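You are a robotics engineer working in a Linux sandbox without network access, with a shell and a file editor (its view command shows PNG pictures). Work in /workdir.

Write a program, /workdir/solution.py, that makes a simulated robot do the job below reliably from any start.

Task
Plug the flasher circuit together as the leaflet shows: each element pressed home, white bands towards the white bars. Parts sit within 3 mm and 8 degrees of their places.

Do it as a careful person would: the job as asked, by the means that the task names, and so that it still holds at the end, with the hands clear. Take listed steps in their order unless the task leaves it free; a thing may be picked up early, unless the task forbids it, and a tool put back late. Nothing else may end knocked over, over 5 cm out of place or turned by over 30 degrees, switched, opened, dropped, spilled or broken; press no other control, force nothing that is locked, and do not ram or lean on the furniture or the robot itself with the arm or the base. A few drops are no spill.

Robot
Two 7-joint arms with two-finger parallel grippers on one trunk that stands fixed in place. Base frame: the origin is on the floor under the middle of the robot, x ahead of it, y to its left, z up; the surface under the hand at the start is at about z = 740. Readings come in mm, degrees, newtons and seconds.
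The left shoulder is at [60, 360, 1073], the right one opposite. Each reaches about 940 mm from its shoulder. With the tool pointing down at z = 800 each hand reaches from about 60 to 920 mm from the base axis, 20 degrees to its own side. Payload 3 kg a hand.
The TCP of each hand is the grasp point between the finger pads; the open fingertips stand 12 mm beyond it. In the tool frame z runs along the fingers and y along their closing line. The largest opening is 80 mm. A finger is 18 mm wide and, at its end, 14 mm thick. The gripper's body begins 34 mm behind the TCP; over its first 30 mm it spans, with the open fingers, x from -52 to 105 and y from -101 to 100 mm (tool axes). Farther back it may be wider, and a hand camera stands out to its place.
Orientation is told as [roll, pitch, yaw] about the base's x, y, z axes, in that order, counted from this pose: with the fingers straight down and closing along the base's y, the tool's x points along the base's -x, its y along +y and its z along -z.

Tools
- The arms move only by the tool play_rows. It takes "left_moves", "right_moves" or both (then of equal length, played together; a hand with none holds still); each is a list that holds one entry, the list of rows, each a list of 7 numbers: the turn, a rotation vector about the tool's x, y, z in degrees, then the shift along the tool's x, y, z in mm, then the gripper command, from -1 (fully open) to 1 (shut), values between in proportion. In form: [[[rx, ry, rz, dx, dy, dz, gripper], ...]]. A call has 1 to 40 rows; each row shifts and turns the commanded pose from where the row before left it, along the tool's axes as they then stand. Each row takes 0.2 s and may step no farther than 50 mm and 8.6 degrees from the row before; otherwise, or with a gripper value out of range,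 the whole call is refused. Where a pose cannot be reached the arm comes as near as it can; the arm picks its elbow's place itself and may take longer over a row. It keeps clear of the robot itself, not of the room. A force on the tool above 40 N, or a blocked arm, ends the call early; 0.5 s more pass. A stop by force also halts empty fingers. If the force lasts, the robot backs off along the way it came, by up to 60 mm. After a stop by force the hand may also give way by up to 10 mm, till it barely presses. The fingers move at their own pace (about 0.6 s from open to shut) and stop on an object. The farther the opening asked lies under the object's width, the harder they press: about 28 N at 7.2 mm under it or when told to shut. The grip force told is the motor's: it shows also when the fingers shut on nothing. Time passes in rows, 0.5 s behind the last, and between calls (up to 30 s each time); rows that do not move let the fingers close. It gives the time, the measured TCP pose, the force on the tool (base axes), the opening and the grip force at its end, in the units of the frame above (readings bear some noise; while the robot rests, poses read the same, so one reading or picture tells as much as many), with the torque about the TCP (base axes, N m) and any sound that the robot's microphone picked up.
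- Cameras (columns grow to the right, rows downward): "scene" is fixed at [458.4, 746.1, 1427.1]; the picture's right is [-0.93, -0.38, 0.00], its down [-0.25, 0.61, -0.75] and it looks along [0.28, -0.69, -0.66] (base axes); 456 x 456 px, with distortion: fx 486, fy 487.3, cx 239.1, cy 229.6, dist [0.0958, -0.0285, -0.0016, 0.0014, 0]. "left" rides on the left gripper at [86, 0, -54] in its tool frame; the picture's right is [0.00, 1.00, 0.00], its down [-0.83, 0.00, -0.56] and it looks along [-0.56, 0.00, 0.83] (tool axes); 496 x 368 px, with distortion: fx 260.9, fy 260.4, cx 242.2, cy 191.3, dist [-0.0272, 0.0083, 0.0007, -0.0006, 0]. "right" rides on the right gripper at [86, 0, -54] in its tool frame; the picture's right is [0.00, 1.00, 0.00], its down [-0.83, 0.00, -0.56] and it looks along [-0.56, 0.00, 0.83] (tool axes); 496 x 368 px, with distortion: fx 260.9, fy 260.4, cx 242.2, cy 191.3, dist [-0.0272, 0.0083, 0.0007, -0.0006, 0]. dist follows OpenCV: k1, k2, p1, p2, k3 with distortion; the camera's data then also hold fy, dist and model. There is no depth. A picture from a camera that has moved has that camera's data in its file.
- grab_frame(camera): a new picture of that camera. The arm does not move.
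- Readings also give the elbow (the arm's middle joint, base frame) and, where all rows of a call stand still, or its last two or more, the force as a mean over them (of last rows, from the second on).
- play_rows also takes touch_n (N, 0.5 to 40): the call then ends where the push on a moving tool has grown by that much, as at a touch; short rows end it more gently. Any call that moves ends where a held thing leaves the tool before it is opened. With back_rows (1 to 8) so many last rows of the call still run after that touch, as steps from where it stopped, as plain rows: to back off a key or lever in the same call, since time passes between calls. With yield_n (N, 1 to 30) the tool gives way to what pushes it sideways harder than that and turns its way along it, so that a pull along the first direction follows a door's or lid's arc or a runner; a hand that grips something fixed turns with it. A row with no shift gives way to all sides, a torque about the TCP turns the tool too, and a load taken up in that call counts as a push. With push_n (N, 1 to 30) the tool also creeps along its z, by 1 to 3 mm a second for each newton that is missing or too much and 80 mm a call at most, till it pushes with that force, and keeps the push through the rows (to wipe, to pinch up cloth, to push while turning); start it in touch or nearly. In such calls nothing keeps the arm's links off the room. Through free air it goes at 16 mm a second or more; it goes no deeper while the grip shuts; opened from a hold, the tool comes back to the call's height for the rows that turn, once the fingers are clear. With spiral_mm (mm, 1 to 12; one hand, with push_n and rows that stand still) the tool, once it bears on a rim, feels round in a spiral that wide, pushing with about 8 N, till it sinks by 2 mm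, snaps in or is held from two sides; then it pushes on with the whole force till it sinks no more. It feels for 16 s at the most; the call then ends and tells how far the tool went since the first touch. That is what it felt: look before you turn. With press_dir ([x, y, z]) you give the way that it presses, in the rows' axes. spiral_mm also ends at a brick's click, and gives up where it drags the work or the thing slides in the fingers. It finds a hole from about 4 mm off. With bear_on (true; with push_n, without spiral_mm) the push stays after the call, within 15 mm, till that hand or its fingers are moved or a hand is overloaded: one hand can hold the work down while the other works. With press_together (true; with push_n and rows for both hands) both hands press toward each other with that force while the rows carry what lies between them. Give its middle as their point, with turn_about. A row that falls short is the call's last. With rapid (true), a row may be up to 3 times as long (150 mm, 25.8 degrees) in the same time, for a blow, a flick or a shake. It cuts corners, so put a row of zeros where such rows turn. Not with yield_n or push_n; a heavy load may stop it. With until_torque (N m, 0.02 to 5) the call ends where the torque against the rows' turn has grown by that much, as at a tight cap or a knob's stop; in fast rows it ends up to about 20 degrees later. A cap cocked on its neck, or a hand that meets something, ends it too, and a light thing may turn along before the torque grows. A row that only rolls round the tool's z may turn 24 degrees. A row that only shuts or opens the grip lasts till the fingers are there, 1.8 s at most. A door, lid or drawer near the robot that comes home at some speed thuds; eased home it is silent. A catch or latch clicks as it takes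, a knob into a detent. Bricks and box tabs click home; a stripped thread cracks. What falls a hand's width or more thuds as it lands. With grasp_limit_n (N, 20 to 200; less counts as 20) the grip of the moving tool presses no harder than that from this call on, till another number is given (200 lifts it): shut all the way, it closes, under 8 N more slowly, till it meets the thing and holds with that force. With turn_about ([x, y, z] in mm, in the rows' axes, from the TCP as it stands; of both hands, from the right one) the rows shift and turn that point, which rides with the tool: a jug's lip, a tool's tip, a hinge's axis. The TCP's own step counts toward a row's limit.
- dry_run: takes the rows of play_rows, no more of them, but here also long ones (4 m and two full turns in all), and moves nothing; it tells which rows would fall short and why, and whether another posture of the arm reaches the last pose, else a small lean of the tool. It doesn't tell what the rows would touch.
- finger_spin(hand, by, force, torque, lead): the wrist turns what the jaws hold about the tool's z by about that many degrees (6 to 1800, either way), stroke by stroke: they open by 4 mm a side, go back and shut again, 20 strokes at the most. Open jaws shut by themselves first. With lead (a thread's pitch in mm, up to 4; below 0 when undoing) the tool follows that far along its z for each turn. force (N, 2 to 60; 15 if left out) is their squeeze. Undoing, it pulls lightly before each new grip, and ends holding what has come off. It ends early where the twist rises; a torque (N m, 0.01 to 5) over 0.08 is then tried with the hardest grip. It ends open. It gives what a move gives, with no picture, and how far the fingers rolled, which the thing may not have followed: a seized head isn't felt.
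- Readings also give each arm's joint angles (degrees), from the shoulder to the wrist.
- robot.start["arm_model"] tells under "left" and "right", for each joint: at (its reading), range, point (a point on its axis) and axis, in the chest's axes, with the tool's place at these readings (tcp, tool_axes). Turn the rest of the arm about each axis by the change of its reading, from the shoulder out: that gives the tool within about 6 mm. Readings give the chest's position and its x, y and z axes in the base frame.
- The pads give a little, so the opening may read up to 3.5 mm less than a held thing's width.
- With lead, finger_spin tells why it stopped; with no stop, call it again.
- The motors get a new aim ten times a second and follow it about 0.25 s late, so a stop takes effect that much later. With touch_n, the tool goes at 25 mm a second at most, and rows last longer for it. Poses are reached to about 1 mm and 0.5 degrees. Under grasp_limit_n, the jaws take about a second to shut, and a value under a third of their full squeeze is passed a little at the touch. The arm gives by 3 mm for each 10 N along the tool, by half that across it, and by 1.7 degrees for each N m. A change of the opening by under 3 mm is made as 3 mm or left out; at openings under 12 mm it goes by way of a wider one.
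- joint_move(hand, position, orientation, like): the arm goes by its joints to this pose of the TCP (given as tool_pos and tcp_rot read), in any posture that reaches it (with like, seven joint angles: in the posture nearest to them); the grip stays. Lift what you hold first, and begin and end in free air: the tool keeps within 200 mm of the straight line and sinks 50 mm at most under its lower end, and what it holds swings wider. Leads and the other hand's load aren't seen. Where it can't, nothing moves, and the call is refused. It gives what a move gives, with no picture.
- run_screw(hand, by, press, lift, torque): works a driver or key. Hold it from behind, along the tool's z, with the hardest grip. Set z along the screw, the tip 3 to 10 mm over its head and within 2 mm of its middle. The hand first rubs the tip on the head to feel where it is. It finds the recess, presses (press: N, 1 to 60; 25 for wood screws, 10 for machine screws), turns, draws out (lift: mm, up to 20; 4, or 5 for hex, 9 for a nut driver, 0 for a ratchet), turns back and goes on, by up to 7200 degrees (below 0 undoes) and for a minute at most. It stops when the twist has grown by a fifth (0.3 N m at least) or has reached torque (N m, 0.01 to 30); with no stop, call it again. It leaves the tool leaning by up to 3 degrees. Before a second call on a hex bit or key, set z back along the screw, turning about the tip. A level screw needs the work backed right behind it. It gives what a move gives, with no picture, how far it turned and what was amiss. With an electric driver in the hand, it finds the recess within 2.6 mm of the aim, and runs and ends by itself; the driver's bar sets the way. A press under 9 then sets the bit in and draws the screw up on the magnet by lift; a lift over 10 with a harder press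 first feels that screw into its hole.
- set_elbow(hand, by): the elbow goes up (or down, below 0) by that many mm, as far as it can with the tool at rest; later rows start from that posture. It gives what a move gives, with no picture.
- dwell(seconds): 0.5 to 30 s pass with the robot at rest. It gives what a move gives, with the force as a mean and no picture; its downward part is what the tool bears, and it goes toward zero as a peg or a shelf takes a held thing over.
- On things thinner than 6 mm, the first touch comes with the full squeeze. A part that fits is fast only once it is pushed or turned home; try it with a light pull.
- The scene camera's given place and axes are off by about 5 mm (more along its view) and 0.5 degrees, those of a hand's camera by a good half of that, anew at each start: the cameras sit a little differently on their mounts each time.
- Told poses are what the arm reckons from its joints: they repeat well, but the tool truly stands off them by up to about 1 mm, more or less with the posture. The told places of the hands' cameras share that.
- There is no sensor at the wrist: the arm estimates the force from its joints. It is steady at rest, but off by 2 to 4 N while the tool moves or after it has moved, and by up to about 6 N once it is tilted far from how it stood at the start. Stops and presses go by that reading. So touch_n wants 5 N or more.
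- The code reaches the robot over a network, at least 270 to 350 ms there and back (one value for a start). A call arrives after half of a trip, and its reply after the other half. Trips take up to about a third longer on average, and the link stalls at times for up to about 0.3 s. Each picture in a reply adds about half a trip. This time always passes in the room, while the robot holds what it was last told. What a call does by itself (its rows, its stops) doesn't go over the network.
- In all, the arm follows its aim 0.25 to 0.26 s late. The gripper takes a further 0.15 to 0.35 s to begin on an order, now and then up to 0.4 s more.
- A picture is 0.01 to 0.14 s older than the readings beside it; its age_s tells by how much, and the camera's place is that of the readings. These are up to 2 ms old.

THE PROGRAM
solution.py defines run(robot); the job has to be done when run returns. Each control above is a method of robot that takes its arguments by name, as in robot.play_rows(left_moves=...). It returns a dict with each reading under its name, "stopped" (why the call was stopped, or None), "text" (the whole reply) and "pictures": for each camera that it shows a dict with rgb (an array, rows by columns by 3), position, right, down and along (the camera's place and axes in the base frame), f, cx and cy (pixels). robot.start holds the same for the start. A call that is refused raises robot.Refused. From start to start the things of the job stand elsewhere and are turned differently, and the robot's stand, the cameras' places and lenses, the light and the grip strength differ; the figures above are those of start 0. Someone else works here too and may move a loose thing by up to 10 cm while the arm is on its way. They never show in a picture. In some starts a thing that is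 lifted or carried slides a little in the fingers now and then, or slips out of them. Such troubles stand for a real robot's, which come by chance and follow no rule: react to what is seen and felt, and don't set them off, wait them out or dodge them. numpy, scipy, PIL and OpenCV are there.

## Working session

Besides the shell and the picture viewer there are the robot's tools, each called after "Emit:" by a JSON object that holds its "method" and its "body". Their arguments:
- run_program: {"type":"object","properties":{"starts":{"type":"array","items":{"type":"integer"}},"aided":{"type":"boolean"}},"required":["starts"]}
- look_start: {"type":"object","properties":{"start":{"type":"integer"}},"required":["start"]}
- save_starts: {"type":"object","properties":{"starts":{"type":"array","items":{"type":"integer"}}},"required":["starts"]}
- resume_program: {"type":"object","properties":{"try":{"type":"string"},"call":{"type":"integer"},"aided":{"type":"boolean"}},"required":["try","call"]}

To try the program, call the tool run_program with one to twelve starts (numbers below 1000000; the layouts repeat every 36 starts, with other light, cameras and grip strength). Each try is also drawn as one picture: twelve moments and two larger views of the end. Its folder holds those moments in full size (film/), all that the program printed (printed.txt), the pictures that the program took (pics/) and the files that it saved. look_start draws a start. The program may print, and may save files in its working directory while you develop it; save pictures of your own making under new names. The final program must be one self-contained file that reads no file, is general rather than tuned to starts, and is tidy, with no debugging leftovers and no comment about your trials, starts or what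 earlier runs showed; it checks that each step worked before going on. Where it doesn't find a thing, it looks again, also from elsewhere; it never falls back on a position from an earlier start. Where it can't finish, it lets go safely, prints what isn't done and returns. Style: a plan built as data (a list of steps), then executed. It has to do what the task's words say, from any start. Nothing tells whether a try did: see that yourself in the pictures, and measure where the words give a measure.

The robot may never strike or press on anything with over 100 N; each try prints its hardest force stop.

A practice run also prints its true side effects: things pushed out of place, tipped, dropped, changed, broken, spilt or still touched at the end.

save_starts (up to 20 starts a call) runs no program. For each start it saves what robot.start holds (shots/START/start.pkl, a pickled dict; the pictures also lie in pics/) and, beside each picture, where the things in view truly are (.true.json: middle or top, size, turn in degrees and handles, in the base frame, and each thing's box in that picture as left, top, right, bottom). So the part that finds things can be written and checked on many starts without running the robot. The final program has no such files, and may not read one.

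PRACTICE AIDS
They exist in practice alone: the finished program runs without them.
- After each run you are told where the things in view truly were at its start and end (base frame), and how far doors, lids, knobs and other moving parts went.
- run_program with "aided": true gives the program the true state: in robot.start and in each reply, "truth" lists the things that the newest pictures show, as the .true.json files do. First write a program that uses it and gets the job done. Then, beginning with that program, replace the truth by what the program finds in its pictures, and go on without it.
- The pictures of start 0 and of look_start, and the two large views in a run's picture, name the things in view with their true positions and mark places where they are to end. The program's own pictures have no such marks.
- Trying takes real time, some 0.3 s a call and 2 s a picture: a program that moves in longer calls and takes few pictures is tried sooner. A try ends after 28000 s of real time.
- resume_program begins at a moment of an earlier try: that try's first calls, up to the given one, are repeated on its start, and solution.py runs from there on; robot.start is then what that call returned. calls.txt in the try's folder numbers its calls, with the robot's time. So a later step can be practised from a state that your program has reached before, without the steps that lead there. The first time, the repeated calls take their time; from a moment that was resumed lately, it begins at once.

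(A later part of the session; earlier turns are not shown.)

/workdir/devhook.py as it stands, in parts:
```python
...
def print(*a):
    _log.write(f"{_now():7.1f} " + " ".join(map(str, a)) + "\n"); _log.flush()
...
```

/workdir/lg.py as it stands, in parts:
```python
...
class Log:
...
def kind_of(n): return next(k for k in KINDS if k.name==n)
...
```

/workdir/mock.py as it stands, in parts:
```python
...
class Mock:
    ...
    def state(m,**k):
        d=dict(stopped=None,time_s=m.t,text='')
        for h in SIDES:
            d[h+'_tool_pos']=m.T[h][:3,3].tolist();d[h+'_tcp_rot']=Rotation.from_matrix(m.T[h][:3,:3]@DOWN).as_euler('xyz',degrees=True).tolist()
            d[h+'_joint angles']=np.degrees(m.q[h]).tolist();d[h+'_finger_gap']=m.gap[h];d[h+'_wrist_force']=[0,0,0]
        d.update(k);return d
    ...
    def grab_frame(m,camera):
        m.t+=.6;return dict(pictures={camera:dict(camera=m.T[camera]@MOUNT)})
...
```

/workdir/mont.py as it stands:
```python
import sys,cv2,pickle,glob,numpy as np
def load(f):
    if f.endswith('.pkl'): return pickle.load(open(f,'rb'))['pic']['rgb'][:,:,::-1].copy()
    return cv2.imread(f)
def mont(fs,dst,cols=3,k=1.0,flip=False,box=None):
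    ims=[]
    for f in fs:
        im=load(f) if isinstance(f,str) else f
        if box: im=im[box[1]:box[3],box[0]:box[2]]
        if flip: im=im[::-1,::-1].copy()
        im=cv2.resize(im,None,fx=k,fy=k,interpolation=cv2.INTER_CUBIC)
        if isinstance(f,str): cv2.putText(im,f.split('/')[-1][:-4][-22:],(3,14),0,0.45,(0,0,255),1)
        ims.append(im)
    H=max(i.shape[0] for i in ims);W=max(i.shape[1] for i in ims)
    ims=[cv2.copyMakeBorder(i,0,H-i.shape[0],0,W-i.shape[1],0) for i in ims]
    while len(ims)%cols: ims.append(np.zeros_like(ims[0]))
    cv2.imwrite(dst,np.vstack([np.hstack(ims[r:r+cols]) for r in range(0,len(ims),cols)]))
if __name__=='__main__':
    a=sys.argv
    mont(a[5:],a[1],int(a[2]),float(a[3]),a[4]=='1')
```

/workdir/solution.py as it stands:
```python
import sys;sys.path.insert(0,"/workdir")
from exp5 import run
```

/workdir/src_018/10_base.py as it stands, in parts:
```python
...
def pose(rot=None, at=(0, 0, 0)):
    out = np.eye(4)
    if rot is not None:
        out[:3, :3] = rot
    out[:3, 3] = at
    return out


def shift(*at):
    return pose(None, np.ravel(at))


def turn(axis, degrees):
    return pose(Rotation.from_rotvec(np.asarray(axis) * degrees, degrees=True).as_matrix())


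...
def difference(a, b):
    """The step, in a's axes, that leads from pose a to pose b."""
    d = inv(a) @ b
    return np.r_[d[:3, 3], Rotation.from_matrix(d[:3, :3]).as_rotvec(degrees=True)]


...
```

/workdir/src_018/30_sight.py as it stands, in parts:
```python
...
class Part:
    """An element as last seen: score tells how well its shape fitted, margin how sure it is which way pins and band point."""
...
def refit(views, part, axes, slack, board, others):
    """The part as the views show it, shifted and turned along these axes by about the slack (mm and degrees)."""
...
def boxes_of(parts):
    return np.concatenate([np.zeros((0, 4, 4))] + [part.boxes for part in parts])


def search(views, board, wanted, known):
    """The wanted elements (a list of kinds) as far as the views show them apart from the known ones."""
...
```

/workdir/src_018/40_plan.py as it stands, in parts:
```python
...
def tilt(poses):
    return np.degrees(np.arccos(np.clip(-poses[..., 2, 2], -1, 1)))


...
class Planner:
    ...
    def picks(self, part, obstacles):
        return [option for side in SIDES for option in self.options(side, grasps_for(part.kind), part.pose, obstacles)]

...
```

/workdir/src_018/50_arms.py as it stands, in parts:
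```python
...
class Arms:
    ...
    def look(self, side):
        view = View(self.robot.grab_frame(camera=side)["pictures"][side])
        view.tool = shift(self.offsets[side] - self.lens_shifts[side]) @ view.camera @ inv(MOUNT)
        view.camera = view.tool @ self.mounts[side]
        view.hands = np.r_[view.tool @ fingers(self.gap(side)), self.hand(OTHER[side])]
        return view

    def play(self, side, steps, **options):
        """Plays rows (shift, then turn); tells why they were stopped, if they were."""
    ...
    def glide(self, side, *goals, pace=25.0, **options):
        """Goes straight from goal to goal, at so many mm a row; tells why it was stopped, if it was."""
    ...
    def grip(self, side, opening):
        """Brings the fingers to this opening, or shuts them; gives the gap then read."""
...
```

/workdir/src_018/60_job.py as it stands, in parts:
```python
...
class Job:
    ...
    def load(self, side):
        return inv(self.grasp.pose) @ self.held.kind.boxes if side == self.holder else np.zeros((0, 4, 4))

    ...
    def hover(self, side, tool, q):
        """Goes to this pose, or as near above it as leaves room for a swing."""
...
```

```bash
cd /workdir; for r in runs/018_*; do echo $r; grep -h "refit/check_hold" $r/log.txt | grep -E "v\[[0-9]+, " | awk '{$2="";print}' | cut -c1-110; done | head -120; sed -n 1,60p dev.py
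```

```text
runs/018_start42
211.6  link v[38, 39] d[ 0.6 -2.6 -2. 0.7 0.2 -0.6] s0.37 m0.48
267.7  link v[45, 46] d[ 0.1 -1.2 -1.1 0.4 -0.4 0.6] s0.39 m0.49
353.0  link v[52, 53] d[ 0.1 0.1 1.3 -1.2 -0.2 0.5] s0.49 m0.47
409.6  yellow resistor v[57, 58] d[ 0.1 0.5 2.3 -0.2 0.2 -0.3] s1.03 m0.14
493.9  yellow resistor v[64, 65] d[-0.4 1.1 0.8 -2. -0. 0.8] s0.95 m0.55
641.6  orange resistor v[76, 77] d[ 0.1 1. -0.6 -1.8 0.7 0.5] s0.87 m0.46
768.2  capacitor v[86, 87] d[-0.3 -0.8 -0.1 2.8 -0.7 -0.1] s1.04 m0.67
937.2  transistor v[104, 105] d[-0.1 -0.5 0.9 -2.4 0.7 0.1] s0.79 m0.53
995.3  red lamp v[109, 110] d[-0.2 1.1 0.6 -1.5 -0.4 -0.2] s1.07 m0.19
1077.0  green lamp v[116, 117] d[-0.4 -1.4 1.9 0.8 -0.2 -0.3] s1.03 m0.26
1229.2  green lamp v[144, 145] d[ 1.1 -0. 0.4 -0.3 1.8 0. ] s0.88 m0.45
1247.9  green lamp v[146, 147] d[-0.3 0.7 0.1 -0.5 -0.4 -0.4] s0.97 m0.26
1315.3  key v[151, 152] d[-0.1 1.3 0. -1.9 -0.6 0.4] s0.96 m0.49
1492.2  diode v[168, 169] d[-0.5 -1.5 -0.7 -5. 0. -0.1] s1.03 m0.57
runs/018_start43
181.9  link v[35, 36] d[-0.1 0.5 0.6 -1.9 0.2 -0.1] s0.46 m0.49
275.0  link v[42, 43] d[-0.2 2. 0.9 -2.7 -0.3 -0.2] s0.36 m0.55
327.2  yellow resistor v[47, 48] d[ 0.2 0.6 2. -3.6 0.2 0.1] s0.95 m0.11
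414.1  yellow resistor v[54, 55] d[ 0.2 -0.1 -0.1 0.3 -0.1 0.2] s1.13 m0.58
531.7  orange resistor v[64, 65] d[-0.5 0.8 0.3 -1.5 0.1 -0.4] s1.07 m0.68
661.8  capacitor v[77, 78] d[ 0.3 -1.4 1.5 2.6 -0.1 0.1] s0.80 m0.13
997.5  capacitor v[130, 131] d[-0.3 0.1 -1.3 -0.5 -1.2 -0.1] s0.60 m0.45
1014.8  capacitor v[132, 133] d[ 0. -0.1 2.2 -3.3 -0.5 -0.1] s0.34 m0.33
2439.1  red lamp v[395, 396] d[-0.7 -0.3 -2.8 -1.5 0.1 0.6] s0.92 m0.23
3290.1  red lamp v[575, 576] d[-0.7 -0.6 -2.8 2.7 0.4 0.7] s0.91 m0.24
runs/018_start44
185.8  link v[35, 36] d[-0.1 0.8 0.3 -2. -0.3 -0.4] s0.45 m0.49
291.5  link v[45, 46] d[ 0.1 0.2 2.5 -2.4 0.8 0.1] s0.51 m0.42
355.8  yellow resistor v[50, 51] d[-0.1 1.3 -0. -0.1 -0.4 -0. ] s0.92 m0.60
448.8  yellow resistor v[57, 58] d[ 0.2 0.5 3.1 -3. -0.1 0.4] s1.00 m0.39
578.2  orange resistor v[67, 68] d[ 0.6 -0.1 -0.2 -2.5 -0.1 -1. ] s1.08 m0.60
671.5  capacitor v[76, 77] d[ 0.3 -0.7 1.3 2.6 0.1 0.4] s0.69 m0.53
772.1  capacitor v[86, 87] d[ 0. 1.7 -0.9 -2.6 0.1 -0.6] s0.82 m0.09
896.8  transistor v[98, 99] d[-0.8 1.9 1.3 -3.1 -0.2 0.3] s0.45 m0.24
954.9  red lamp v[103, 104] d[-0.6 2.5 4.8 -2.8 0.3 0.2] s0.98 m0.11
1034.4  green lamp v[110, 111] d[ 0.4 0.3 -0.7 -2.1 1. 0.1] s1.19 m0.52
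1091.7  key v[115, 116] d[ 0.4 0.4 0.1 3.3 -0.9 0.1] s0.79 m0.36
1366.7  diode v[156, 157] d[ 0.4 0.3 4. 0.6 -0.1 0.3] s0.87 m0.30
runs/018_start45
176.3  link v[36, 37] d[ 0. 2.8 -2. 1.4 -0.8 0.5] s0.49 m0.56
253.8  link v[43, 44] d[-0. -0.6 1.5 0.6 -0.2 0.7] s0.33 m0.40
305.5  yellow resistor v[48, 49] d[-0.1 0.7 0.4 1.6 0.2 0. ] s0.97 m0.56
367.0  yellow resistor v[53, 54] d[ 0. 1.1 0.1 -1.7 0. 0.4] s1.19 m0.66
468.4  orange resistor v[60, 61] d[ 0.3 -1.6 0.9 4.3 -0.3 -0.3] s0.79 m-0.11
553.9  orange resistor v[67, 68] d[-0.1 -0.2 0.3 -1.9 -0.1 0. ] s0.98 m0.81
runs/018_start48
173.6  link v[32, 33] d[-0.3 0.8 1.3 1.1 -0. -0.2] s0.39 m0.58
295.0  link v[43, 44] d[ 0.1 -0.2 2.3 0.8 -0.1 0.5] s0.34 m0.37
380.8  yellow resistor v[51, 52] d[ 0.1 -1.1 -1.2 -1.3 0.6 -0.1] s0.98 m0.01
482.8  orange resistor v[59, 60] d[ 0.4 -0.2 1.8 -4.2 -0.6 0.1] s0.81 m0.27
519.7  orange resistor v[62, 63] d[ 0.1 0.2 0.5 0.3 3.7 -0.1] s0.87 m0.39
539.6  orange resistor v[64, 65] d[ 0.4 -0.8 1.9 2.8 0.2 0.3] s0.76 m0.51
664.8  capacitor v[74, 75] d[-0.4 -1. -0.7 -2.2 0. 0.4] s0.78 m0.57
770.4  capacitor v[84, 85] d[ 0.1 -1. 1.2 1.3 0.5 0.6] s0.78 m0.22
838.9  transistor v[89, 90] d[-0.8 -1. -0.4 -3.5 -0.1 -0.3] s0.58 m0.21
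928.4  transistor v[96, 97] d[-1.1 -1.3 0.1 -0.7 -0.3 0.3] s0.53 m0.27
1035.3  red lamp v[107, 108] d[-0.2 -0.1 -0.2 -2.2 0.4 0.1] s1.24 m0.57
1220.2  green lamp v[138, 139] d[-0.3 -1. -1.1 -1.8 0.5 0.2] s0.89 m0.29
1280.2  key v[143, 144] d[ 0.3 -0.1 -1.4 12. 0.2 -0.1] s0.70 m0.11
1336.9  key v[150, 151] d[-0. 0.4 -0.4 2. 0.6 0.1] s1.06 m0.61
1405.4  key v[158, 159] d[-0.2 -1.6 -1.8 -1.8 -0.1 0.3] s0.84 m0.22
1484.4  key v[166, 167] d[-0.4 0.2 4.2 2.4 0.3 -0. ] s0.74 m0.61
1550.3  key v[174, 175] d[ 0.2 -1.2 0.4 1.1 -0.1 0.9] s0.86 m0.24
1624.5  key v[182, 183] d[-0.1 -1.2 -0.1 -2.2 0.5 -0.6] s0.88 m0.23
1706.7  key v[190, 191] d[-0.1 1.2 -0.4 2.3 -0.1 0.6] s1.03 m0.63
1773.9  key v[198, 199] d[ 0. 0.8 0.3 1.4 -0.3 0.3] s1.05 m0.55
1849.1  key v[206, 207] d[-0.4 1.3 -0.9 1.9 -0.2 0.9] s0.73 m0.54
1916.5  key v[214, 215] d[-0. 1.5 -0.8 0.8 0.4 0.1] s0.76 m0.36
2116.6  supply v[232, 233] d[-0.1 0.9 -0.1 -3.6 0.5 -0.6] s1.01 m0.22
2214.9  diode v[239, 240] d[-0.1 -1.7 -2.2 -1.8 -0.1 -0.2] s0.95 m0.21
2369.4  diode v[267, 268] d[-0.2 0.6 -0.6 1.9 -0.2 0.8] s1.25 m0.52
2462.0  key v[278, 279] d[ 0.2 -1. -2.1 -1.7 -0.1 -0. ] s0.87 m0.43
2541.4  key v[286, 287] d[ 0.4 -0.9 -0.1 -1.6 0.7 -0.4] s0.83 m0.32
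2626.2  key v[294, 295] d[-0.1 0.5 0.4 2. 0.1 1.1] s1.06 m0.66
2694.4  key v[302, 303] d[ 0.1 -1.1 -0.4 0.7 0.6 0.6] s0.85 m0.30
2769.1  key v[310, 311] d[-0.2 -0.4 -0.4 -2.3 -0. -0. ] s0.88 m0.23
2847.4  key v[318, 319] d[-0.2 0. 3.4 1.2 0.2 0.4] s0.67 m0.42
2919.6  key v[326, 327] d[-0.5 0.9 -1.6 2.3 -0.1 0.9] s0.74 m0.54
2987.2  key v[334, 335] d[-0.1 0.8 -0.2 2.1 -0.1 1. ] s1.03 m0.65
3083.2  key v[346, 347] d[ 0.9 -0.2 0.8 0.4 -0.2 0.6] s0.75 m0.35
3102.0  key v[348, 349] d[-0.3 0.1 0.8 2.7 -0.1 0. ] s0.74 m0.41
runs/018_start52
179.2  link v[35, 36] d[-0.4 -0.5 0.1 -3.3 -1. 0.6] s0.45 m0.49
266.9  link v[42, 43] d[ 0.2 -0.6 -0.1 -1.7 0. -0.6] s0.42 m0.54
322.2  yellow resistor v[47, 48] d[ 0.6 -0.5 0.2 2. -0.2 -0. ] s1.14 m0.51
402.9  yellow resistor v[54, 55] d[ 0.6 0.2 -0.4 2.5 -0.5 0.9] s1.14 m0.62
531.5  orange resistor v[64, 65] d[-0.3 -0.4 0.2 -2.9 0.5 -0.4] s0.67 m0.17
691.6  capacitor v[77, 78] d[ 0. 0.2 2.3 3.5 -0.2 -0.5] s0.65 m0.11
787.4  transistor v[84, 85] d[-0.8 -0.2 1.7 -4.2 0.1 0.3] s0.46 m0.22
875.0  transistor v[91, 92] d[ 0.1 0.3 -1. -4.6 0.1 0.2] s0.43 m0.26
934.6  red lamp v[96, 97] d[-0.3 -0.1 2.6 -0.6 -0.4 -0.3] s1.02 m0.27
1044.0  key v[104, 105] d[ 0.2 -0.1 1. 3.8 -0.1 0.8] s0.70 m0.32
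1133.0  fuse v[111, 112] d[-0.5 -0.5 0.8 -3.4 0. -0. ] s0.52 m0.46
1191.5  supply v[116, 117] d[-0.2 0.2 1.3 -0.4 0.5 0.1] s1.06 m0.19
1275.0  diode v[123, 124] d[-0.4 -0.6 2.5 2.7 -0.5 0.3] s0.93 m0.29
runs/018_start53
141.2  link v[30, 31] d[-0.2 0.4 1.3 3.6 0.2 -0.4] s0.47 m0.44
223.0  link v[37, 38] d[-0.1 1.2 -0.8 -1.3 -0.1 -0.4] s0.44 m0.50
263.3  link v[41, 42] d[ 0. 0.6 0.4 -1.1 0. 0.4] s0.49 m0.49
353.8  yellow resistor v[49, 50] d[-0.2 0.4 0.8 -1.8 0.3 0. ] s1.14 m0.79
476.8  orange resistor v[59, 60] d[ 0. -0.4 1.3 -1. 0.3 0.1] s0.81 m0.18
538.3  capacitor v[64, 65] d[-0. 0.4 0.7 -0.3 0. 0.2] s0.81 m0.08
616.7  capacitor v[71, 72] d[-0.2 -0. 0.9 -3.1 -0.6 -0.3] s0.98 m0.46
698.1  transistor v[78, 79] d[-0.4 0. 1.8 -0.3 -0.6 -0.1] s0.48 m0.28
777.4  transistor v[85, 86] d[ 0.2 0.6 -0.3 -4.9 0.2 0. ] s0.73 m0.57
856.3  red lamp v[92, 93] d[-0.2 0.2 2.4 0.3 -0.3 0.1] s1.05 m0.27
936.7  green lamp v[99, 100] d[-0.3 0.2 2.5 0.4 0.2 -0.5] s0.97 m0.26
994.9  key v[104, 105] d[-0.1 0. -1.3 -2.6 -0.4 0.5] s0.82 m0.36
1087.2  supply v[112, 113] d[-0.3 0.3 0.6 1.2 -0.4 -0.1] s1.09 m0.19
1179.4  diode v[119, 120] d[-0.2 -0.3 2.9 1.9 0.4 -0.1] s0.90 m0.22
runs/018_start54
136.5  link v[30, 31] d[-0.5 1.2 -0.8 3.2 0.3 -0.1] s0.41 m0.52
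214.0  link v[37, 38] d[-0.1 0.8 0.3 3.3 0. -0.2] s0.41 m0.49
272.8  yellow resistor v[42, 43] d[-0. 0.4 1. -2. 0.5 -0.1] s1.21 m0.83
366.5  yellow resistor v[49, 50] d[-0. -1.1 1.1 0.2 0.3 -0.1] s0.95 m0.46
475.8  orange resistor v[60, 61] d[ 0.1 -0.5 -0.8 -4.6 0.1 -0.2] s0.56 m0.52
552.9  orange resistor v[67, 68] d[ 0. -0.1 -1. 3.9 -0.1 0.3] s0.73 m0.50
677.6  capacitor v[77, 78] d[-0. 0.3 -0. -3.7 -0.7 0. ] s1.01 m0.19
771.7  transistor v[84, 85] d[-0. 0.4 0.7 -0.8 0.1 0.1] s0.47 m0.24
import glob,pickle,time,os,sys
for _f in sorted(glob.glob('/workdir/src/*.py')): exec(compile(open(_f).read(),_f,'exec'))
np.set_printoptions(precision=2,suppress=True,linewidth=200)
def dataset(s,tags=('over','cal','survey')):
    f=sorted(glob.glob(f'/workdir/runs/*_start{s}/data.pkl'))[-1]
    d=pickle.load(open(f,'rb'));st=d['start'];shots=[]
    for n in d['snaps'][:-1]:
        h=n['cam'];v=View(n['pic'])
        off=View(st['pictures'][h]).camera[:3,3]-(tool_pose(st[h+'_tool_pos'],st[h+'_tcp_rot'])@MOUNT)[:3,3]
        v.tool=shift(-off)@v.camera@inv(MOUNT);v.tag=n['tag'];v.side=h;shots.append((h,v))
    cf=f.replace('data.pkl','cal.pkl')
    if not os.path.exists(cf):
        B=find_board([v for h,v in shots[:2]])
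        pickle.dump(calibrate([x for x in shots if x[1].tag!='survey'],B),open(cf,'wb'))
    B,M,A=pickle.load(open(cf,'rb'))
    for h,v in shots: v.tool=shift(A[h])@v.tool;v.camera=v.tool@M[h];v.hands=v.tool@fingers(80.)
    return B,[v for h,v in shots if v.tag in tags],all_truth(d),st
def ortho(views,plane,xr,yr,k=2,grid=0,med=True):
    xs=np.arange(xr[1],xr[0],-1/k);ys=np.arange(yr[1],yr[0],-1/k)
    P=apply(plane,np.stack(np.meshgrid(xs,ys,[0.],indexing='ij'),-1)[:,:,0]);st=[]
    for v in views:
        px=v.project(P);im=sample(v.rgb,px,cv2.INTER_CUBIC).astype(np.float32);im[~v.inside(px)]=np.nan;st.append(im)
    import warnings;warnings.simplefilter('ignore')
    im=np.nan_to_num(np.nanmedian(st,0)).astype(np.uint8)[:,:,::-1].copy()
    if grid:
        o=im.copy()
        for x in range(int(np.ceil(xr[0]/grid))*grid,int(xr[1]),grid):
            u=int(round((xr[1]-x)*k));cv2.line(o,(0,u),(9999,u),(0,255,0),1)
        for y in range(int(np.ceil(yr[0]/grid))*grid,int(yr[1]),grid):
            u=int(round((yr[1]-y)*k));cv2.line(o,(u,0),(u,9999),(0,255,0),1)
        im=cv2.addWeighted(im,.8,o,.2,0)
        for x in range(int(np.ceil(xr[0]/grid))*grid,int(xr[1]),grid): cv2.putText(im,str(x),(0,int(round((xr[1]-x)*k))-1),0,.33,(0,0,255),1)
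        for y in range(int(np.ceil(yr[0]/grid))*grid,int(yr[1]),grid): cv2.putText(im,str(y),(int(round((yr[1]-y)*k))+1,10),0,.33,(0,0,255),1)
    return im
_C=np.array([[i,j,k] for i in(-1,1) for j in(-1,1) for k in(-1,1)],float)
_E=[(a,b) for a in range(8) for b in range(a) if abs(_C[a]-_C[b]).sum()==2]
def wire(v,boxes,centre=None,half=60,k=4,col=(0,255,0),rgb=None,text=None):
    "boxes: (pose, half sizes)"
    im=(v.rgb if rgb is None else rgb)[:,:,::-1]
    if centre is None: o=np.zeros(2);im=cv2.resize(im,None,fx=k,fy=k,interpolation=cv2.INTER_CUBIC)
    else:
        o=np.round(v.project(np.array(centre,float)))-half
        M=np.array([[k,0,-o[0]*k+(k-1)/2],[0,k,-o[1]*k+(k-1)/2]],float);im=cv2.warpAffine(np.ascontiguousarray(im),M,(int(2*half*k),int(2*half*k)),flags=cv2.INTER_CUBIC)
    raw=im.copy()
    for T in boxes:
        c=apply(inv(T),v.camera[:3,3]);h=np.ones(3)
        for a,b in _E:
            ax=[i for i in range(3) if _C[a][i]==_C[b][i]]
            if not any(c[i]*_C[a][i]>h[i] for i in ax): continue
            P=apply(T,np.linspace(_C[a]*h,_C[b]*h,12))
            if ((P-v.camera[:3,3])@v.camera[:3,2]).min()<10: continue
            p=(v.project(P)-o)*k+(k-1)/2
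            cv2.polylines(im,[np.round(p*16).astype(np.int32)],False,col,1,cv2.LINE_AA,4)
    im=cv2.addWeighted(im,.55,raw,.45,0)[::-1,::-1].copy()
    if text: cv2.putText(im,text,(2,11),0,.4,(0,0,255),1)
    return im
def bx(B,x,y,z):
    return B@shift(np.mean(x),np.mean(y),np.mean(z)),[abs(x[1]-x[0])/2,abs(y[1]-y[0])/2,abs(z[1]-z[0])/2]
from mont import mont
def best_views(V,p,n=4,border=25):
```

```bash
cd /workdir; sed -n 1,75p runs/018_start42/log.txt | cut -c1-220; grep -h "left the tool" runs/018_*/log.txt | cut -c1-200
```

```text
   91.5     search 16 -> [('red l', [-229.0, -57.0, -21.0], 1.34, 0.56), ('green', [-27.0, 162.0, -15.0], 1.36, 0.5), ('diode', [4.0, -324.0, -16.0], 1.14, 0.45), ('suppl', [102.0, 303.0, -1.0], 1.1, 0.22), ('trans', [16
   91.5     examine
  122.3       fit link v[29, 30, 31] [161.9 317.7 -18.8] s0.99 m1.00
  122.3     comb
  122.3   link, left hand: pick, lay
  122.3     pick [161.9 317.7 -18.8] up[-0. -1. -0.] (0, 90, -1, 0) w31.0 open41 rough=False cost0.4 tilt0
  144.3       refit/pick link v[32] d[ 0.2  0.2  0.3  0.6 -0.7  0.1] s1.22 m1.00
  149.9       shut left 30.2
  151.8     lay [-210.3   85.3  -23.2] up[ 0. -1.  0.]
  164.4       refit/lay link v[33] d[ 1.   0.1 -0.5  0.3  1.  -0.2] s0.28 m0.69
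  164.4     examine
  181.3       fit link v[34, 35, 36] [-209.9   85.2  -24.8] s0.51 m0.97
  181.3   link, left hand: pick, pass, plug
  181.3     pick [-209.9   85.2  -24.8] up[-0. -1. -0.] (0, 105, -1, 0) w31.0 open41 rough=False cost1.4 tilt15
  187.3       refit/pick link v[37] d[-0.1  0.3  0.4  0.2  0.2 -0.2] s0.68 m0.91
  192.9       shut left 30.0
  195.0     pass (1, 0, 1, 0)
  211.6       refit/check_hold link v[38, 39] d[ 0.6 -2.6 -2.   0.7  0.2 -0.6] s0.37 m0.48
  211.6     lay [-210.3   85.3  -23.2] up[ 0. -1.  0.]
  224.8       play left stopped: stopped in row 3 (left hand): the force on the tool changed by as much as was asked; the commanded pose now lies on the row's line, as far along as the tool got heard None [2.4 0.1 1.9] [
  227.8       refit/lay link v[40] d[-1.   0.2  0.5 -0.7  1.   0.1] s0.17 m0.80
  227.8     examine
  240.6       fit link v[41, 42, 43] [-211.3   84.7  -24.6] s0.46 m0.56
  240.6   link, left hand: pick, pass, plug
  240.6     pick [-211.3   84.7  -24.6] up[-0. -1. -0.] (0, 105, -1, 0) w31.0 open41 rough=False cost1.4 tilt15
  251.6       refit/pick link v[44] d[-0.2  0.5  0.8 -0.5 -0.3 -0.5] s0.20 m0.73
  257.4       shut left 30.0
  259.0     pass (1, 0, 1, 0)
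  267.7       refit/check_hold link v[45, 46] d[ 0.1 -1.2 -1.1  0.4 -0.4  0.6] s0.39 m0.49
  274.5       shut right 11.5
  281.2     plug step 0 tilt0 cost0.1
  285.2       refit/check_hold link v[47] d[ 0.7 -0.2  0.4  0.1  1.7 -0.2] s0.44 m0.84
  285.2       seat off [ 0.2 -0.2  0.1 -0.1  0.   0. ]
  296.1       press 22 3 heard snap | stopped in row 3 (right hand): it sank and bears again, or is held from two sides; the commanded pose is now the measured one | z 786.9 [-1.3  0.2  1.5]
  296.1       -> True off [-0.2  0.7 -0.7]
  299.1       refit/sits link v[48] d[ 2.2 -0.2 -2.7  0.2 -0.6  0.7] s0.85 m0.20
  299.1   link, right hand: pick, lay
  299.1     pick [ -86.9 -241.8  -18.5] up[ 0. -1. -0.] (2,) w34.7 open45 rough=True cost3.7 tilt0
  305.5       refit/pick link v[49] d[-0.3  0.4  0.3 -1.1 -0.2 -0.4] s1.15 m0.75
  311.7       shut right 30.2
  313.4     lay [-210.3   85.3  -23.2] up[ 0. -1.  0.]
  321.8       refit/lay link v[50] d[ 1.6 -0.1  0.   0.2  4.5 -0.7] s0.78 m0.38
  321.8   link, right hand: pick, pass, plug
  321.8     pick [-210.3   83.7  -23.9] up[ 0. -1.  0.] (0, 105, -1, 0) w31.0 open41 rough=False cost0.9 tilt15
  328.8       refit/pick link v[51] d[-1.5 -0.  -1.1 -0.6  0.1  0.3] s0.60 m0.72
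  334.5       shut right 30.0
  336.3     pass (1, 0, -1, 0)
  353.0       refit/check_hold link v[52, 53] d[ 0.1  0.1  1.3 -1.2 -0.2  0.5] s0.49 m0.47
  359.4       shut left 11.5
  366.2     plug step 1 tilt0 cost0.1
  370.5       refit/check_hold link v[54] d[-0.6  0.1  0.8  0.2  2.1 -0.1] s0.52 m0.34
  370.5       seat off [ 0.2  0.3 -0.1 -0.  -0.1 -0. ]
  382.1       press 22 3 heard snap | stopped in row 3 (left hand): it sank and bears again, or is held from two sides; the commanded pose is now the measured one | z 787.8 [1.3 0.7 1.3]
  382.1       -> True off [-0.3 -0.7  0.6]
  385.0       refit/sits link v[55] d[-0.2  0.8 -1.   2.5  0.8  0.5] s0.93 m0.09
  385.0   yellow resistor, left hand: pick, pass, plug
  385.0     pick [-160.9  237.5  -16.9] up[-0.2  1.  -0.1] (0, 255, 1, 0) w36.0 open46 rough=False cost0.2 tilt14
  392.3       refit/pick yellow resistor v[56] d[-0.5 -0.6 -0.8  0.4  0.  -0.3] s1.33 m0.64
  398.5       shut left 35.5
  400.2     pass (1, 0, 1, 0)
  409.6       refit/check_hold yellow resistor v[57, 58] d[ 0.1  0.5  2.3 -0.2  0.2 -0.3] s1.03 m0.14
  416.7       shut right 17.3
  424.2     plug step 2 tilt0 cost0.1
  428.1       refit/check_hold yellow resistor v[59] d[ 0.6  0.2  0.2  0.3 -0.7  0.3] s0.77 m0.06
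  428.1       seat off [-0.1 -0.1  0.   0.  -0.  -0. ]
  438.9       press 22 3 heard snap | stopped in row 3 (right hand): it sank and bears again, or is held from two sides; the commanded pose is now the measured one | z 788.0 [0.1 1.  2.7]
  438.9       -> True off [ 1.  -0.   0.2]
  442.2       refit/sits yellow resistor v[60] d[-0.4 -0.6 -0.  -3.5  0.6 -0.5] s1.30 m0.00
  442.2   yellow resistor, right hand: pick, lay
  442.2     pick [  64.1 -175.6  -15.1] up[0. 1. 0.] (0, 270, -1, 0) w36.0 open41 rough=False cost0.7 tilt0
  448.4       refit/pick yellow resistor v[61] d[ 0.3 -1.  -0.5  0.3  0.7  0. ] s1.07 m0.60
  454.1       shut right 35.5
  456.1     lay [-210.3   85.3  -20.2] up[0. 1. 0.]
  467.4       refit/lay yellow resistor v[62] d[ 0.2 -0.6 -0.   1.3 -0.6  0.9] s1.28 m0.65
  467.4   yellow resistor, left hand: pick, pass, plug
  589.0   the right arm was stopped on its way: stopped (right hand): the held thing left the tool; the commanded pose is now the measured one
  630.0   the left arm was stopped on its way: stopped (left hand): the held thing left the tool; the commanded pose is now the measured one
  849.5   the left arm was stopped on its way: stopped (left hand): the held thing left the tool; the commanded pose is now the measured one
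 1313.0   the right arm was stopped on its way: stopped (right hand): the held thing left the tool; the commanded pose is now the measured one
 1639.8   the right arm was stopped on its way: stopped (right hand): the held thing left the tool; the commanded pose is now the measured one
 2985.2   the left arm was stopped on its way: stopped (left hand): the held thing left the tool; the commanded pose is now the measured one
 1333.1       play right stopped: stopped in row 5 (right hand): the held thing left the tool; the commanded pose is now the measured one heard None [ 0.  -1.4 -0.3] [-260.6  -33.3   53. ]
```

```bash
cd /workdir; cat > t_hold.py <<'EOF'
from lg import *
import re
out=[]
for run in sorted(glob.glob('runs/018_*')):
    run=os.path.basename(run);L=Log(run);txt=open(f'runs/{run}/log.txt').read().split('\n')
    for r in L.fits:
        if r[1]!='refit' or len(r[2])!=1 or abs(r[6][4]-8)>.01: continue
        vid=r[2][0];k=[i for i,l in enumerate(txt) if f'v[{vid}]' in l and 'check_hold' in l][0]
        nxt=[l for l in txt[k+1:k+7]]
        res='none'
        for l in nxt:
            if 'refit' in l or 'lay ' in l or 'pass' in l: break
            if '->' in l: res=l.split('->')[1];break
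        v=L.v(vid);kind=kind_of(r[3]);P=Part(kind,r[4]);axes=r[5]
        old=difference(pose(axes,P.at),r[-3]@inv(P.pose)@pose(axes,P.at))
        s=refit([v],P,axes,np.array([.3,.3,3,.3,.3,.3]),L.board,r[7])
        new=difference(pose(axes,P.at),s.pose@inv(P.pose)@pose(axes,P.at))
        snap=any('heard snap' in l for l in nxt[:4])
        out.append((run,vid,kind.name,old,new,s.score,s.margin,res,snap))
        print(run[4:],vid,kind.name[:6],'old',old[[2,4]].round(1),'new',new[2].round(1),'s%.2f m%.2f'%(s.score,s.margin),res,'snap' if snap else '',flush=True)
pickle.dump(out,open('hold.pkl','wb'))
EOF
export OMP_NUM_THREADS=1; time python t_hold.py > hold.txt; wc -l hold.txt; awk '{print}' hold.txt | python -c "
import sys,re
for l in sys.stdin:
    m=re.search(r'old \[\s*(\S+)\s+(\S+)\s*\] new (\S+) s(\S+) m(\S+)',l);a,b,c,s,mm=map(float,m.groups())
    if abs(b)>5 or abs(c)>1.5 or 'True' not in l or 'snap' not in l or s<0.2 or mm<-0.2: print(l,end='')
"
```

```text
203 hold.txt
start42 81 capaci old [ 2.2 -0.6] new 2.4 s0.53 m-0.42  True off [-0.4  2.2  3.3] snap
start42 118 green  old [1.2 4.2] new 1.0 s0.83 m0.24 none 
start43 59 orange old [3.2 2.3] new 2.7 s0.76 m0.12  True off [ 0.6 -0.2  0.5] snap
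start43 69 capaci old [1.2 2.1] new 1.1 s0.43 m-0.27  True off [-0.2  0.3 -0. ] snap
start43 79 capaci old [-0.4 -8.2] new 0.4 s0.74 m0.03  False off [ 0.3 -2.4  5.6] 
start43 80 capaci old [ 0.3 -4.5] new 0.1 s0.77 m0.06 none 
start43 134 capaci old [-1.  -9.8] new -0.2 s0.47 m0.19  True off [-3.5  1.7 -7.6] 
start43 577 red la old [-1.8  2.3] new -2.0 s0.52 m0.07 none 
start43 606 green  old [-0.3  1.6] new -0.9 s0.95 m0.33 none 
start44 105 red la old [-0.1 -7.3] new 1.2 s0.72 m-0.06  True off [-1.3  0.3  2. ] snap
start44 130 diode old [0.9 8.3] new -1.5 s0.48 m0.09 none 
start44 158 diode old [2.1 1.8] new 1.9 s0.81 m0.21  True off [0.  1.5 1.2] snap
start48 61 orange old [2.2 6.2] new 0.6 s0.54 m0.62 none 
start48 66 orange old [ 0.1 -0.9] new 0.4 s0.37 m0.03  True off [-0.1  0.2  1.4] 
start48 86 capaci old [-0.  -5.4] new 1.3 s0.45 m0.07  True off [0.2 0.6 1.4] snap
start48 91 transi old [-1.6  2.1] new -2.0 s0.46 m-0.12  True off [ 1.3 -0.3 -1.1] snap
start48 112 green  old [-0.6  1.8] new -0.8 s0.87 m-0.04 none 
start48 152 key old [ 3.3 16. ] new 0.1 s0.64 m0.14 none 
start48 160 key old [ 2.8 15.3] new -0.5 s0.65 m0.14 none 
start48 168 key old [ 6.4 11.8] new 4.4 s0.52 m0.12 none 
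start48 176 key old [ 4.9 16.4] new 1.4 s0.67 m0.04 none 
start48 184 key old [ 3.3 15.2] new -0.0 s0.65 m0.14 none 
start48 192 key old [ 2.7 15.3] new -0.5 s0.61 m0.17 none 
start48 200 key old [ 3.3 15.6] new 0.0 s0.66 m0.18 none 
start48 208 key old [ 2.8 15.4] new -0.5 s0.62 m0.14 none 
start48 216 key old [-0.9 -5.7] new -0.1 s0.53 m0.24  False off [-2.4  0.5 14.8] 
start48 217 key old [-0.1 -4.7] new -0.2 s0.63 m0.16  False off [-10.   -3.   14.8] 
start48 241 diode old [-1.7  0.7] new -2.1 s0.68 m0.10 none 
start48 280 key old [ 2.7 15.2] new -0.6 s0.68 m0.18 none 
start48 288 key old [ 3.5 15.8] new 0.1 s0.66 m0.13 none 
start48 296 key old [ 3.2 15.8] new -0.5 s0.64 m0.15 none 
start48 304 key old [ 4.2 16.1] new 0.7 s0.67 m0.14 none 
start48 312 key old [ 2.8 15.3] new -0.6 s0.64 m0.06 none 
start48 320 key old [ 4.4 17.1] new 0.5 s0.64 m0.14 none 
start48 328 key old [ 2.7 15.4] new -0.6 s0.63 m0.14 none 
start48 336 key old [ 2.7 15.2] new -0.6 s0.68 m0.21 none 
start48 350 key old [ 3.4 15.9] new 0.2 s0.58 m-0.06 none 
start52 44 link old [-1.4 -5.1] new -0.6 s0.36 m0.07  True off [ 0.2 -0.   1. ] snap
start52 66 orange old [-0.8  1. ] new -0.7 s0.52 m0.23  True off [-0.9 -0.3  1.3] 
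start52 69 capaci old [-0.9 -4. ] new -0.2 s0.42 m-0.32  True off [0.2 1.3 0.2] snap
start52 98 red la old [0.5 1.1] new 0.5 s0.84 m0.08  True off [-1.3 -0.4  1.4] 
start53 106 key old [-0.7  1.8] new -0.8 s0.60 m-0.26  True off [-0.3 -1.4 -0.6] snap
start54 51 yellow old [4.  1.4] new 4.0 s0.58 m-0.15  True off [-1.4  0.4  1.6] snap
start54 86 transi old [0.7 1.9] new 0.7 s0.52 m-0.07  True off [-0.9 -0.6  0.8] 
start54 100 red la old [-1.8 -9.3] new -0.9 s0.78 m-0.02  False off [ 3.6 -0.5  8. ] 
start54 101 red la old [ 1.3 11.7] new 3.8 s0.72 m0.01 none 
start54 166 green  old [-0.7  2.6] new -1.7 s0.51 m0.11 none 
start54 235 key old [0.2 0.4] new -0.1 s0.58 m0.37 none 
start56 104 key old [-0.5  0.3] new -0.8 s0.65 m-0.25  True off [ 0.  -0.4  0.5] snap
start56 111 fuse old [-1.8  0.3] new -1.6 s0.43 m0.13  True off [-1.7  0.4 -1.1] snap
start57 43 link old [1.9 1.3] new 1.8 s0.38 m0.04  True off [-0.2  0.  -0.1] snap
start57 127 diode old [-0.9  0.9] new -1.2 s0.72 m0.26 none 
start57 157 diode old [2.8 1.7] new 2.7 s0.84 m0.20  True off [-0.4  0.6  1.1] snap
start58 76 transi old [-2.2 -0.3] new -2.0 s0.58 m0.08  True off [ 0.1  0.1 -0.5] snap
start58 90 red la old [ -1.9 -11.6] new -1.0 s0.82 m0.07  False off [ 4.1 -0.8  9. ] 
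start58 91 red la old [ 1.2 13.2] new -0.2 s0.87 m0.13  True off [-0.1  0.3  0.2] snap
start58 96 green  old [-1.8 -9.4] new -0.8 s0.90 m0.13  False off [3.4 0.2 6.7] 
start58 97 green  old [ 1. 10.] new 3.0 s0.77 m-0.06 none 
start58 309 fuse old [-0.2  1.9] new -0.7 s0.08 m0.15 none 
start58 340 fuse old [0.6 2.4] new -0.3 s0.09 m0.10  True off [  3.1   0.8 -11.3] 
start58 625 supply old [-1.2  0.2] new -1.4 s0.52 m0.13 none 
start59 67 orange old [0.5 4.2] new -0.6 s0.38 m0.63 none 
start59 72 orange old [0.2 5.7] new 0.7 s0.74 m0.07  True off [-0.   0.4  0.1] snap
start59 86 capaci old [ 1.3 -4.1] new 2.0 s0.43 m-0.23  True off [-0.2 -1.6  2.6] snap
start59 122 fuse old [0.4 2.6] new -0.5 s0.18 m0.05  True off [ 0.   0.6 -0.6] snap
start59 125 supply old [-0.6  1.7] new -0.9 s0.92 m0.28 none 
real	0m21.707s
user	0m20.819s
sys	0m0.727s
```

```bash
cd /workdir; for s in 9 10 29 11 1; do echo == $s; cat runs/019_start$s/printed.txt; done; cat exp3.py | head -30; tail -n 25 runs/019_start9/calls.txt | cut -c1-200
```

```text
== 9
free fit up [-0.02 -0.02  1.  ] 1.103680633934792 0.1060754389582072
at [ 64.62 275.53  -0.04] [ 0.02  1.   -0.  ] 1.1075962686665246 0.09245773044101147
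left (0, 0, -1, 0)
round [-0.3  1.2 -0.8] [-0.2  -0.33  0.15]
gap 35.3 [-2.7  1.4  3.8] [ 0.06 -0.18  0.02]
2 2.5 [-0.8  0.8  1.4] [ 0.05 -0.2   0.07] 35.3
4 4.3 [ 2.   0.9 -0.2] [-0.16  0.03  0.16] 35.3
6 6.1 [ 0.9  7.  -3.2] [ 0.24 -0.02  0.18] 35.3
9 8.8 [ 1.2  2.6 -0.9] [ 0.06 -0.18  0.17] 35.0
14 16.8 [0.1 2.8 3.8] [-0.18 -0.34 -0.01] 17.5
20 18.1 [ 2.1 -0.3 -4.2] [-0.12 -0.22 -0.09] 16.7
== 10
free fit up [0. 0. 1.] 0.8551682845780076 0.05034738992671611
at [  58.22 -199.8    -0.66] [-0.02  1.   -0.01] 0.8549971242125859 0.06019720090703906
right (0, 0, -1, 0)
round [0.4 0.8 1. ] [-0.22  0.04  0.12]
gap 35.3 [-1.3  0.4  5.3] [-0.21  0.07 -0.21]
2 2.7 [0.7 0.8 2.8] [-0.21  0.02 -0.21] 35.3
4 4.1 [ 0.5  1.3 -1.8] [-0.35  0.04  0.  ] 35.3
6 6.1 [-0.9  1.4 -0.1] [-0.13  0.1   0.05] 35.0
9 8.3 [ 0.2  0.  -1.1] [ 0.07 -0.11 -0.18] 35.0
14 14.4 [0.7 0.3 0.7] [ 0.02 -0.02 -0.05] 25.7
20 20.4 [0.1 0.4 0.9] [-0.03  0.08  0.06] 0.0
== 29
free fit up [-0.    0.02  1.  ] 1.3365757381597634 0.216536628235463
at [  80.8  -199.96    0.06] [ 0.02  1.   -0.  ] 1.3300955508358554 0.19086347897595224
right (0, 0, -1, 0)
round [-0.4  0.3 -0.5] [-0.22 -0.06  0.45]
gap 35.0 [-2.  -0.6  2.9] [-0.21  0.2   0.35]
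2 2.8 [ 1.9 -0.3 -0.3] [-0.09  0.18  0.27] 35.0
4 4.1 [ 1.8 -0.8  0.1] [-0.05  0.18  0.31] 35.0
6 5.8 [-1.4 -0.6 -1.1] [ 0.09 -0.19  0.15] 35.2
9 8.4 [-2.3 -9.9  3.4] [-1.45  0.07 -0.11] 34.9
14 14.1 [ 2.6 -0.3  0. ] [-0.03  0.19  0.04] 16.3
20 15.0 [ 4.   0.1 -9.4] [ 0.04 -0.03  0.15] 8.8
== 11
free fit up [0.07 0.01 1.  ] 0.86918697178236 0.27496437558953923
at [119.2  189.41   0.14] [0.04 1.   0.01] 0.8768355738568638 0.24492714348898958
left (0, 0, 1, 0)
round [ 1.  -1.6  0.6] [0.11 0.32 0.35]
gap 35.4 [ 0.6 -1.   0.4] [0.09 0.36 0.25]
2 0.9 [ 0.2 -1.2 -3.4] [0.06 0.37 0.28] 35.4
4 2.1 [ 0.1 -1.3 -5. ] [0.02 0.37 0.27] 35.4
6 3.8 [ 0.4 -1.3 -6.2] [0.01 0.38 0.28] 35.4
9 6.0 [-0.2 -1.2 -8.8] [-0.02  0.38  0.26] 35.4
14 9.7 [ -0.6  -1.3 -12.1] [-0.05  0.42  0.29] 35.4
20 26.3 [ 1.  -1.  -0.1] [0.25 0.13 0.06] 35.4
== 1
free fit up [ 0.04 -0.    1.  ] 0.8155508490564616 0.3309525832265755
at [  75.49 -284.03    0.32] [ 0.04  1.   -0.03] 0.46407191473931103 -0.60140429190894
right (0, 0, -1, 0)
round [ 0.  -0.8  1.3] [-0.08 -0.04  0.01]
gap 35.1 [-0.8 -2.6  1.2] [-0.1   0.07  0.02]
2 0.8 [ 0.  -2.5 -1.1] [-0.11  0.04  0.02] 35.1
4 1.6 [ 0.9 -2.3 -2.6] [-0.13  0.05  0.01] 35.1
6 2.5 [ 0.4 -2.2 -2.8] [-0.14  0.02  0.02] 35.1
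9 4.6 [-2.6 -1.6 -9.7] [-0.17  0.13  0.04] 35.1
14 20.6 [ 0.7 -0.1 -0.7] [ 0.03 -0.05  0.14] 35.1
20 19.0 [ 1.3 -0.1 -1.3] [-0.01  0.03  0.16] 35.1
from t_plan import *
def mkarms(robot,s):
    st=pickle.load(open(f'/workdir/shots/{s}/start.pkl','rb'))
    class R: start=st
    arms=Arms(R);arms.robot=robot;arms.state=robot.start;arms.aims={h:arms.told(h) for h in SIDES}
    _,arms.mounts,arms.offsets=pickle.load(open(sorted(glob.glob(f'/workdir/runs/*_start{s}/cal.pkl'))[-1],'rb'))
    for h in SIDES: arms.openings[h]=0. if arms.state[h+'_grasp_force']>10 else arms.gap(h)
    return arms
def run(robot):
    s=31;pl,P=load(s);arms=mkarms(robot,s);side='right';ch=arms.chains[side]
    print(list(robot.start),np.degrees(arms.joints(side)).round(),arms.told(side)[:3,3],arms.gap(side))
    spot=pl.free_spots(P)[0];kind=LINK;er=Errand(pl,kind,place_of(0),P)
    T=shift(spot+6*Z)@turn(Z,90)@turn(X,-90)
    o=next(o for o in pl.picks(Part(kind,T),boxes_of(P)) if o.side==side and o.grasp.family==(0,105,-1))
    c,m=er.onward(side,o.grasp);at,gq,tq=pl.meeting(side,o.grasp,m[0][1],boxes_of(P))
    G=at@o.grasp.pose;home=arms.tool(side),arms.joints(side)
    def jm(tag,goal,q,back=True):
        rpy=Rotation.from_matrix(goal[:3,:3]@DOWN).as_euler('xyz',degrees=True)
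        try:
            arms.state=robot.joint_move(hand=side,position=goal[:3,3].tolist(),orientation=rpy.tolist(),**({} if q is None else dict(like=np.degrees(q).tolist())))
            arms.aims[side]=goal
            print(tag,'ok',np.degrees(arms.joints(side)).round(),arms.state['time_s'],arms.state['stopped'])
            if back: jm('  back',*home,False)
            return True
        except robot.Refused as e: print(tag,'REFUSED',e);return False
    print(G[:3,3],tilt(G),np.degrees(gq).round())
    for k in range(2): jm('same',G,gq)
    for d in ((0,0,10),(0,0,40),(0,-40,0),(2,0,0),(0,0,-3)):
        H=shift(*d)@G;jm(str(d),H,ch.follow(gq[None],H[None])[0][0])
    for sh in (.5,.8,.95,1):
29 47.8 s grab_frame
30 50.9 s joint_move
31 51.2 s grab_frame
32 55.5 s joint_move
33 55.9 s grab_frame
34 58.3 s play_rows
35 64.9 s joint_move
36 68.4 s play_rows
37 70.1 s play_rows
38 70.5 s grab_frame
39 71.8 s play_rows
40 73.2 s play_rows
41 74.3 s play_rows
42 75.7 s play_rows
43 77.0 s play_rows
44 78.5 s play_rows
45 79.5 s play_rows
46 81.0 s play_rows
47 81.4 s grab_frame
48 82.6 s play_rows
49 84.1 s play_rows
50 85.2 s play_rows
51 86.6 s play_rows
52 87.0 s grab_frame
53 88.7 s play_rows
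```

View /workdir/v/w9.png

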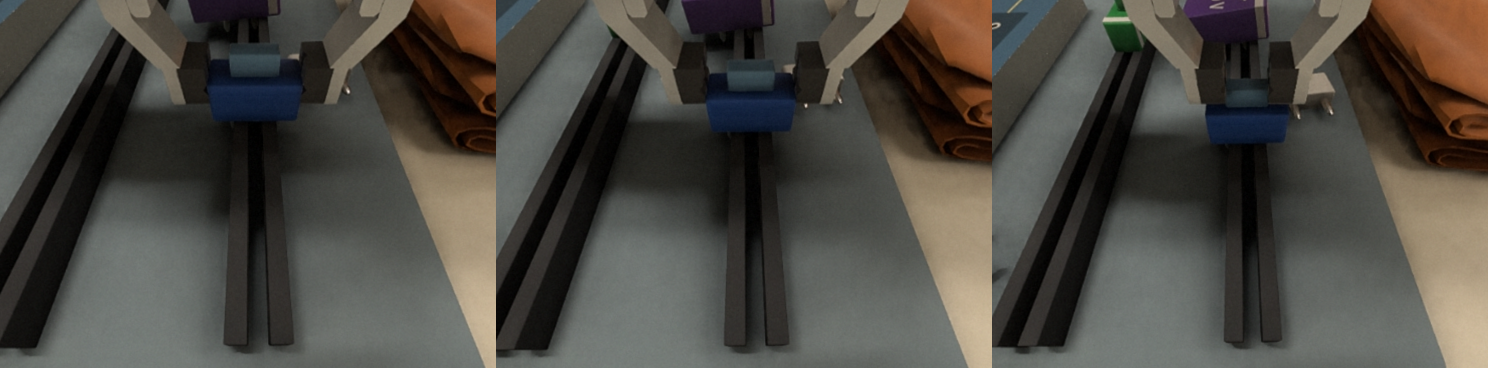

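```bash
cd /workdir; for s in 9 10 29; do echo == $s; sed -n '30,40p' runs/019_start$s/calls.txt | tr '\n' ';'; echo; done
cat > wx.py <<'EOF'
import os,re,json,pickle
from dev import *
T={9:(CAPACITOR,65,275,89),10:(FUSE,58,-200,91),29:(YELLOW,81,-200,89),1:(TRANSISTOR,76,-285,87),11:(TRANSISTOR,119,190,87),34:(TRANSISTOR,19,211,87)}
def F(arms,side): return np.array(arms.state[side+'_wrist_force']),np.array(arms.state[side+'_ft_torque'])
def setup(robot):
    s=int(re.search(r'start(\d+)',os.getcwd())[1])%36;W=pickle.load(open(f'/workdir/wedge{s}.pkl','rb'))
    st=dict(robot.start);st0=pickle.load(open('/workdir/shots/0/start.pkl','rb'))
    for k in ('arm_model','pictures'):
        if k=='pictures' or k not in st: st[k]=st0[k]
    class R: start=st
    job=Job(R);arms=job.arms;arms.robot=robot;arms.state=robot.start
    arms.mounts,arms.offsets,arms.lens_shifts=W['mounts'],W['offsets'],W['lens']
    for h in SIDES: arms.openings[h]=0. if arms.state[h+'_grasp_force']>10 else arms.gap(h)
    job.board=W['board'];job.planner=Planner(arms.chains,job.board)
    return s,job,arms,Part(T[s][0],W['part']),W
def truth(robot,job,side,near):
    r=robot.grab_frame(camera=side)
    t=r.get('truth')
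    return r,t
EOF
cat > exp6.py <<'EOF'
from wx import *
def run(robot):
    s,job,arms,part,W=setup(robot);print(list(robot.start))
    side=W['side']
    o=[o for o in job.planner.picks(part,boxes_of([])) if o.grasp.family[0]==1 and o.side==side];o=min(o,key=lambda o:o.cost+tilt(o.pose@o.grasp.pose)/10)
    tool=part.pose@o.grasp.pose;print(side,o.grasp.family,tool[:3,3])
    arms.grip(side,o.opening);job.hover(side,tool@shift(0,0,-STROKE),o.q)
    arms.glide(side,tool@shift(0,0,-STROKE),tool,touch_n=8);print('round',*F(arms,side))
    print('gap',arms.grip(side,0),*F(arms,side));V=[job.look(side)]
    r,t=truth(robot,job,side,part.at);print(json.dumps(t,default=str)[:600])
    pivot=shift(part.at+[-9,0,-9])
    for a in (5,10,15,20,25,30,35,40):
        g=pivot@turn(Y,-a)@inv(pivot)@tool
        st=arms.glide(side,g);arms.play(side,np.zeros((3,6)));print(a,difference(g,arms.tool(side)),*F(arms,side),arms.gap(side),st)
        if a in(20,40): V.append(job.look(side))
        if st: break
    for k in (4,8,14,25):
        arms.glide(side,shift(0,0,k)@g);arms.play(side,np.zeros((3,6)));print('up',k,*F(arms,side),arms.gap(side))
    V.append(job.look(side))
    cv2.imwrite(f'/workdir/v/w{s}.png',np.hstack([v.rgb[::-1,::-1,::-1] for v in V]))
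EOF
printf 'import sys;sys.path.insert(0,"/workdir")\nfrom exp6 import run\n' > solution.py
```

```text
== 9
30 50.9 s joint_move;31 51.2 s grab_frame;32 55.5 s joint_move;33 55.9 s grab_frame;34 58.3 s play_rows;35 64.9 s joint_move;36 68.4 s play_rows;37 70.1 s play_rows;38 70.5 s grab_frame;39 71.8 s play_rows;40 73.2 s play_rows;
== 10
30 51.0 s grab_frame;31 53.5 s joint_move;32 54.1 s grab_frame;33 56.5 s play_rows;34 63.8 s joint_move;35 67.3 s play_rows;36 69.3 s play_rows;37 69.6 s grab_frame;38 70.9 s play_rows;39 72.5 s play_rows;40 73.7 s play_rows;
== 29
30 46.9 s grab_frame;31 50.4 s joint_move;32 50.7 s grab_frame;33 53.1 s play_rows;34 60.0 s joint_move;35 63.4 s play_rows;36 65.4 s play_rows;37 65.8 s grab_frame;38 67.0 s play_rows;39 68.4 s play_rows;40 69.5 s play_rows;
```

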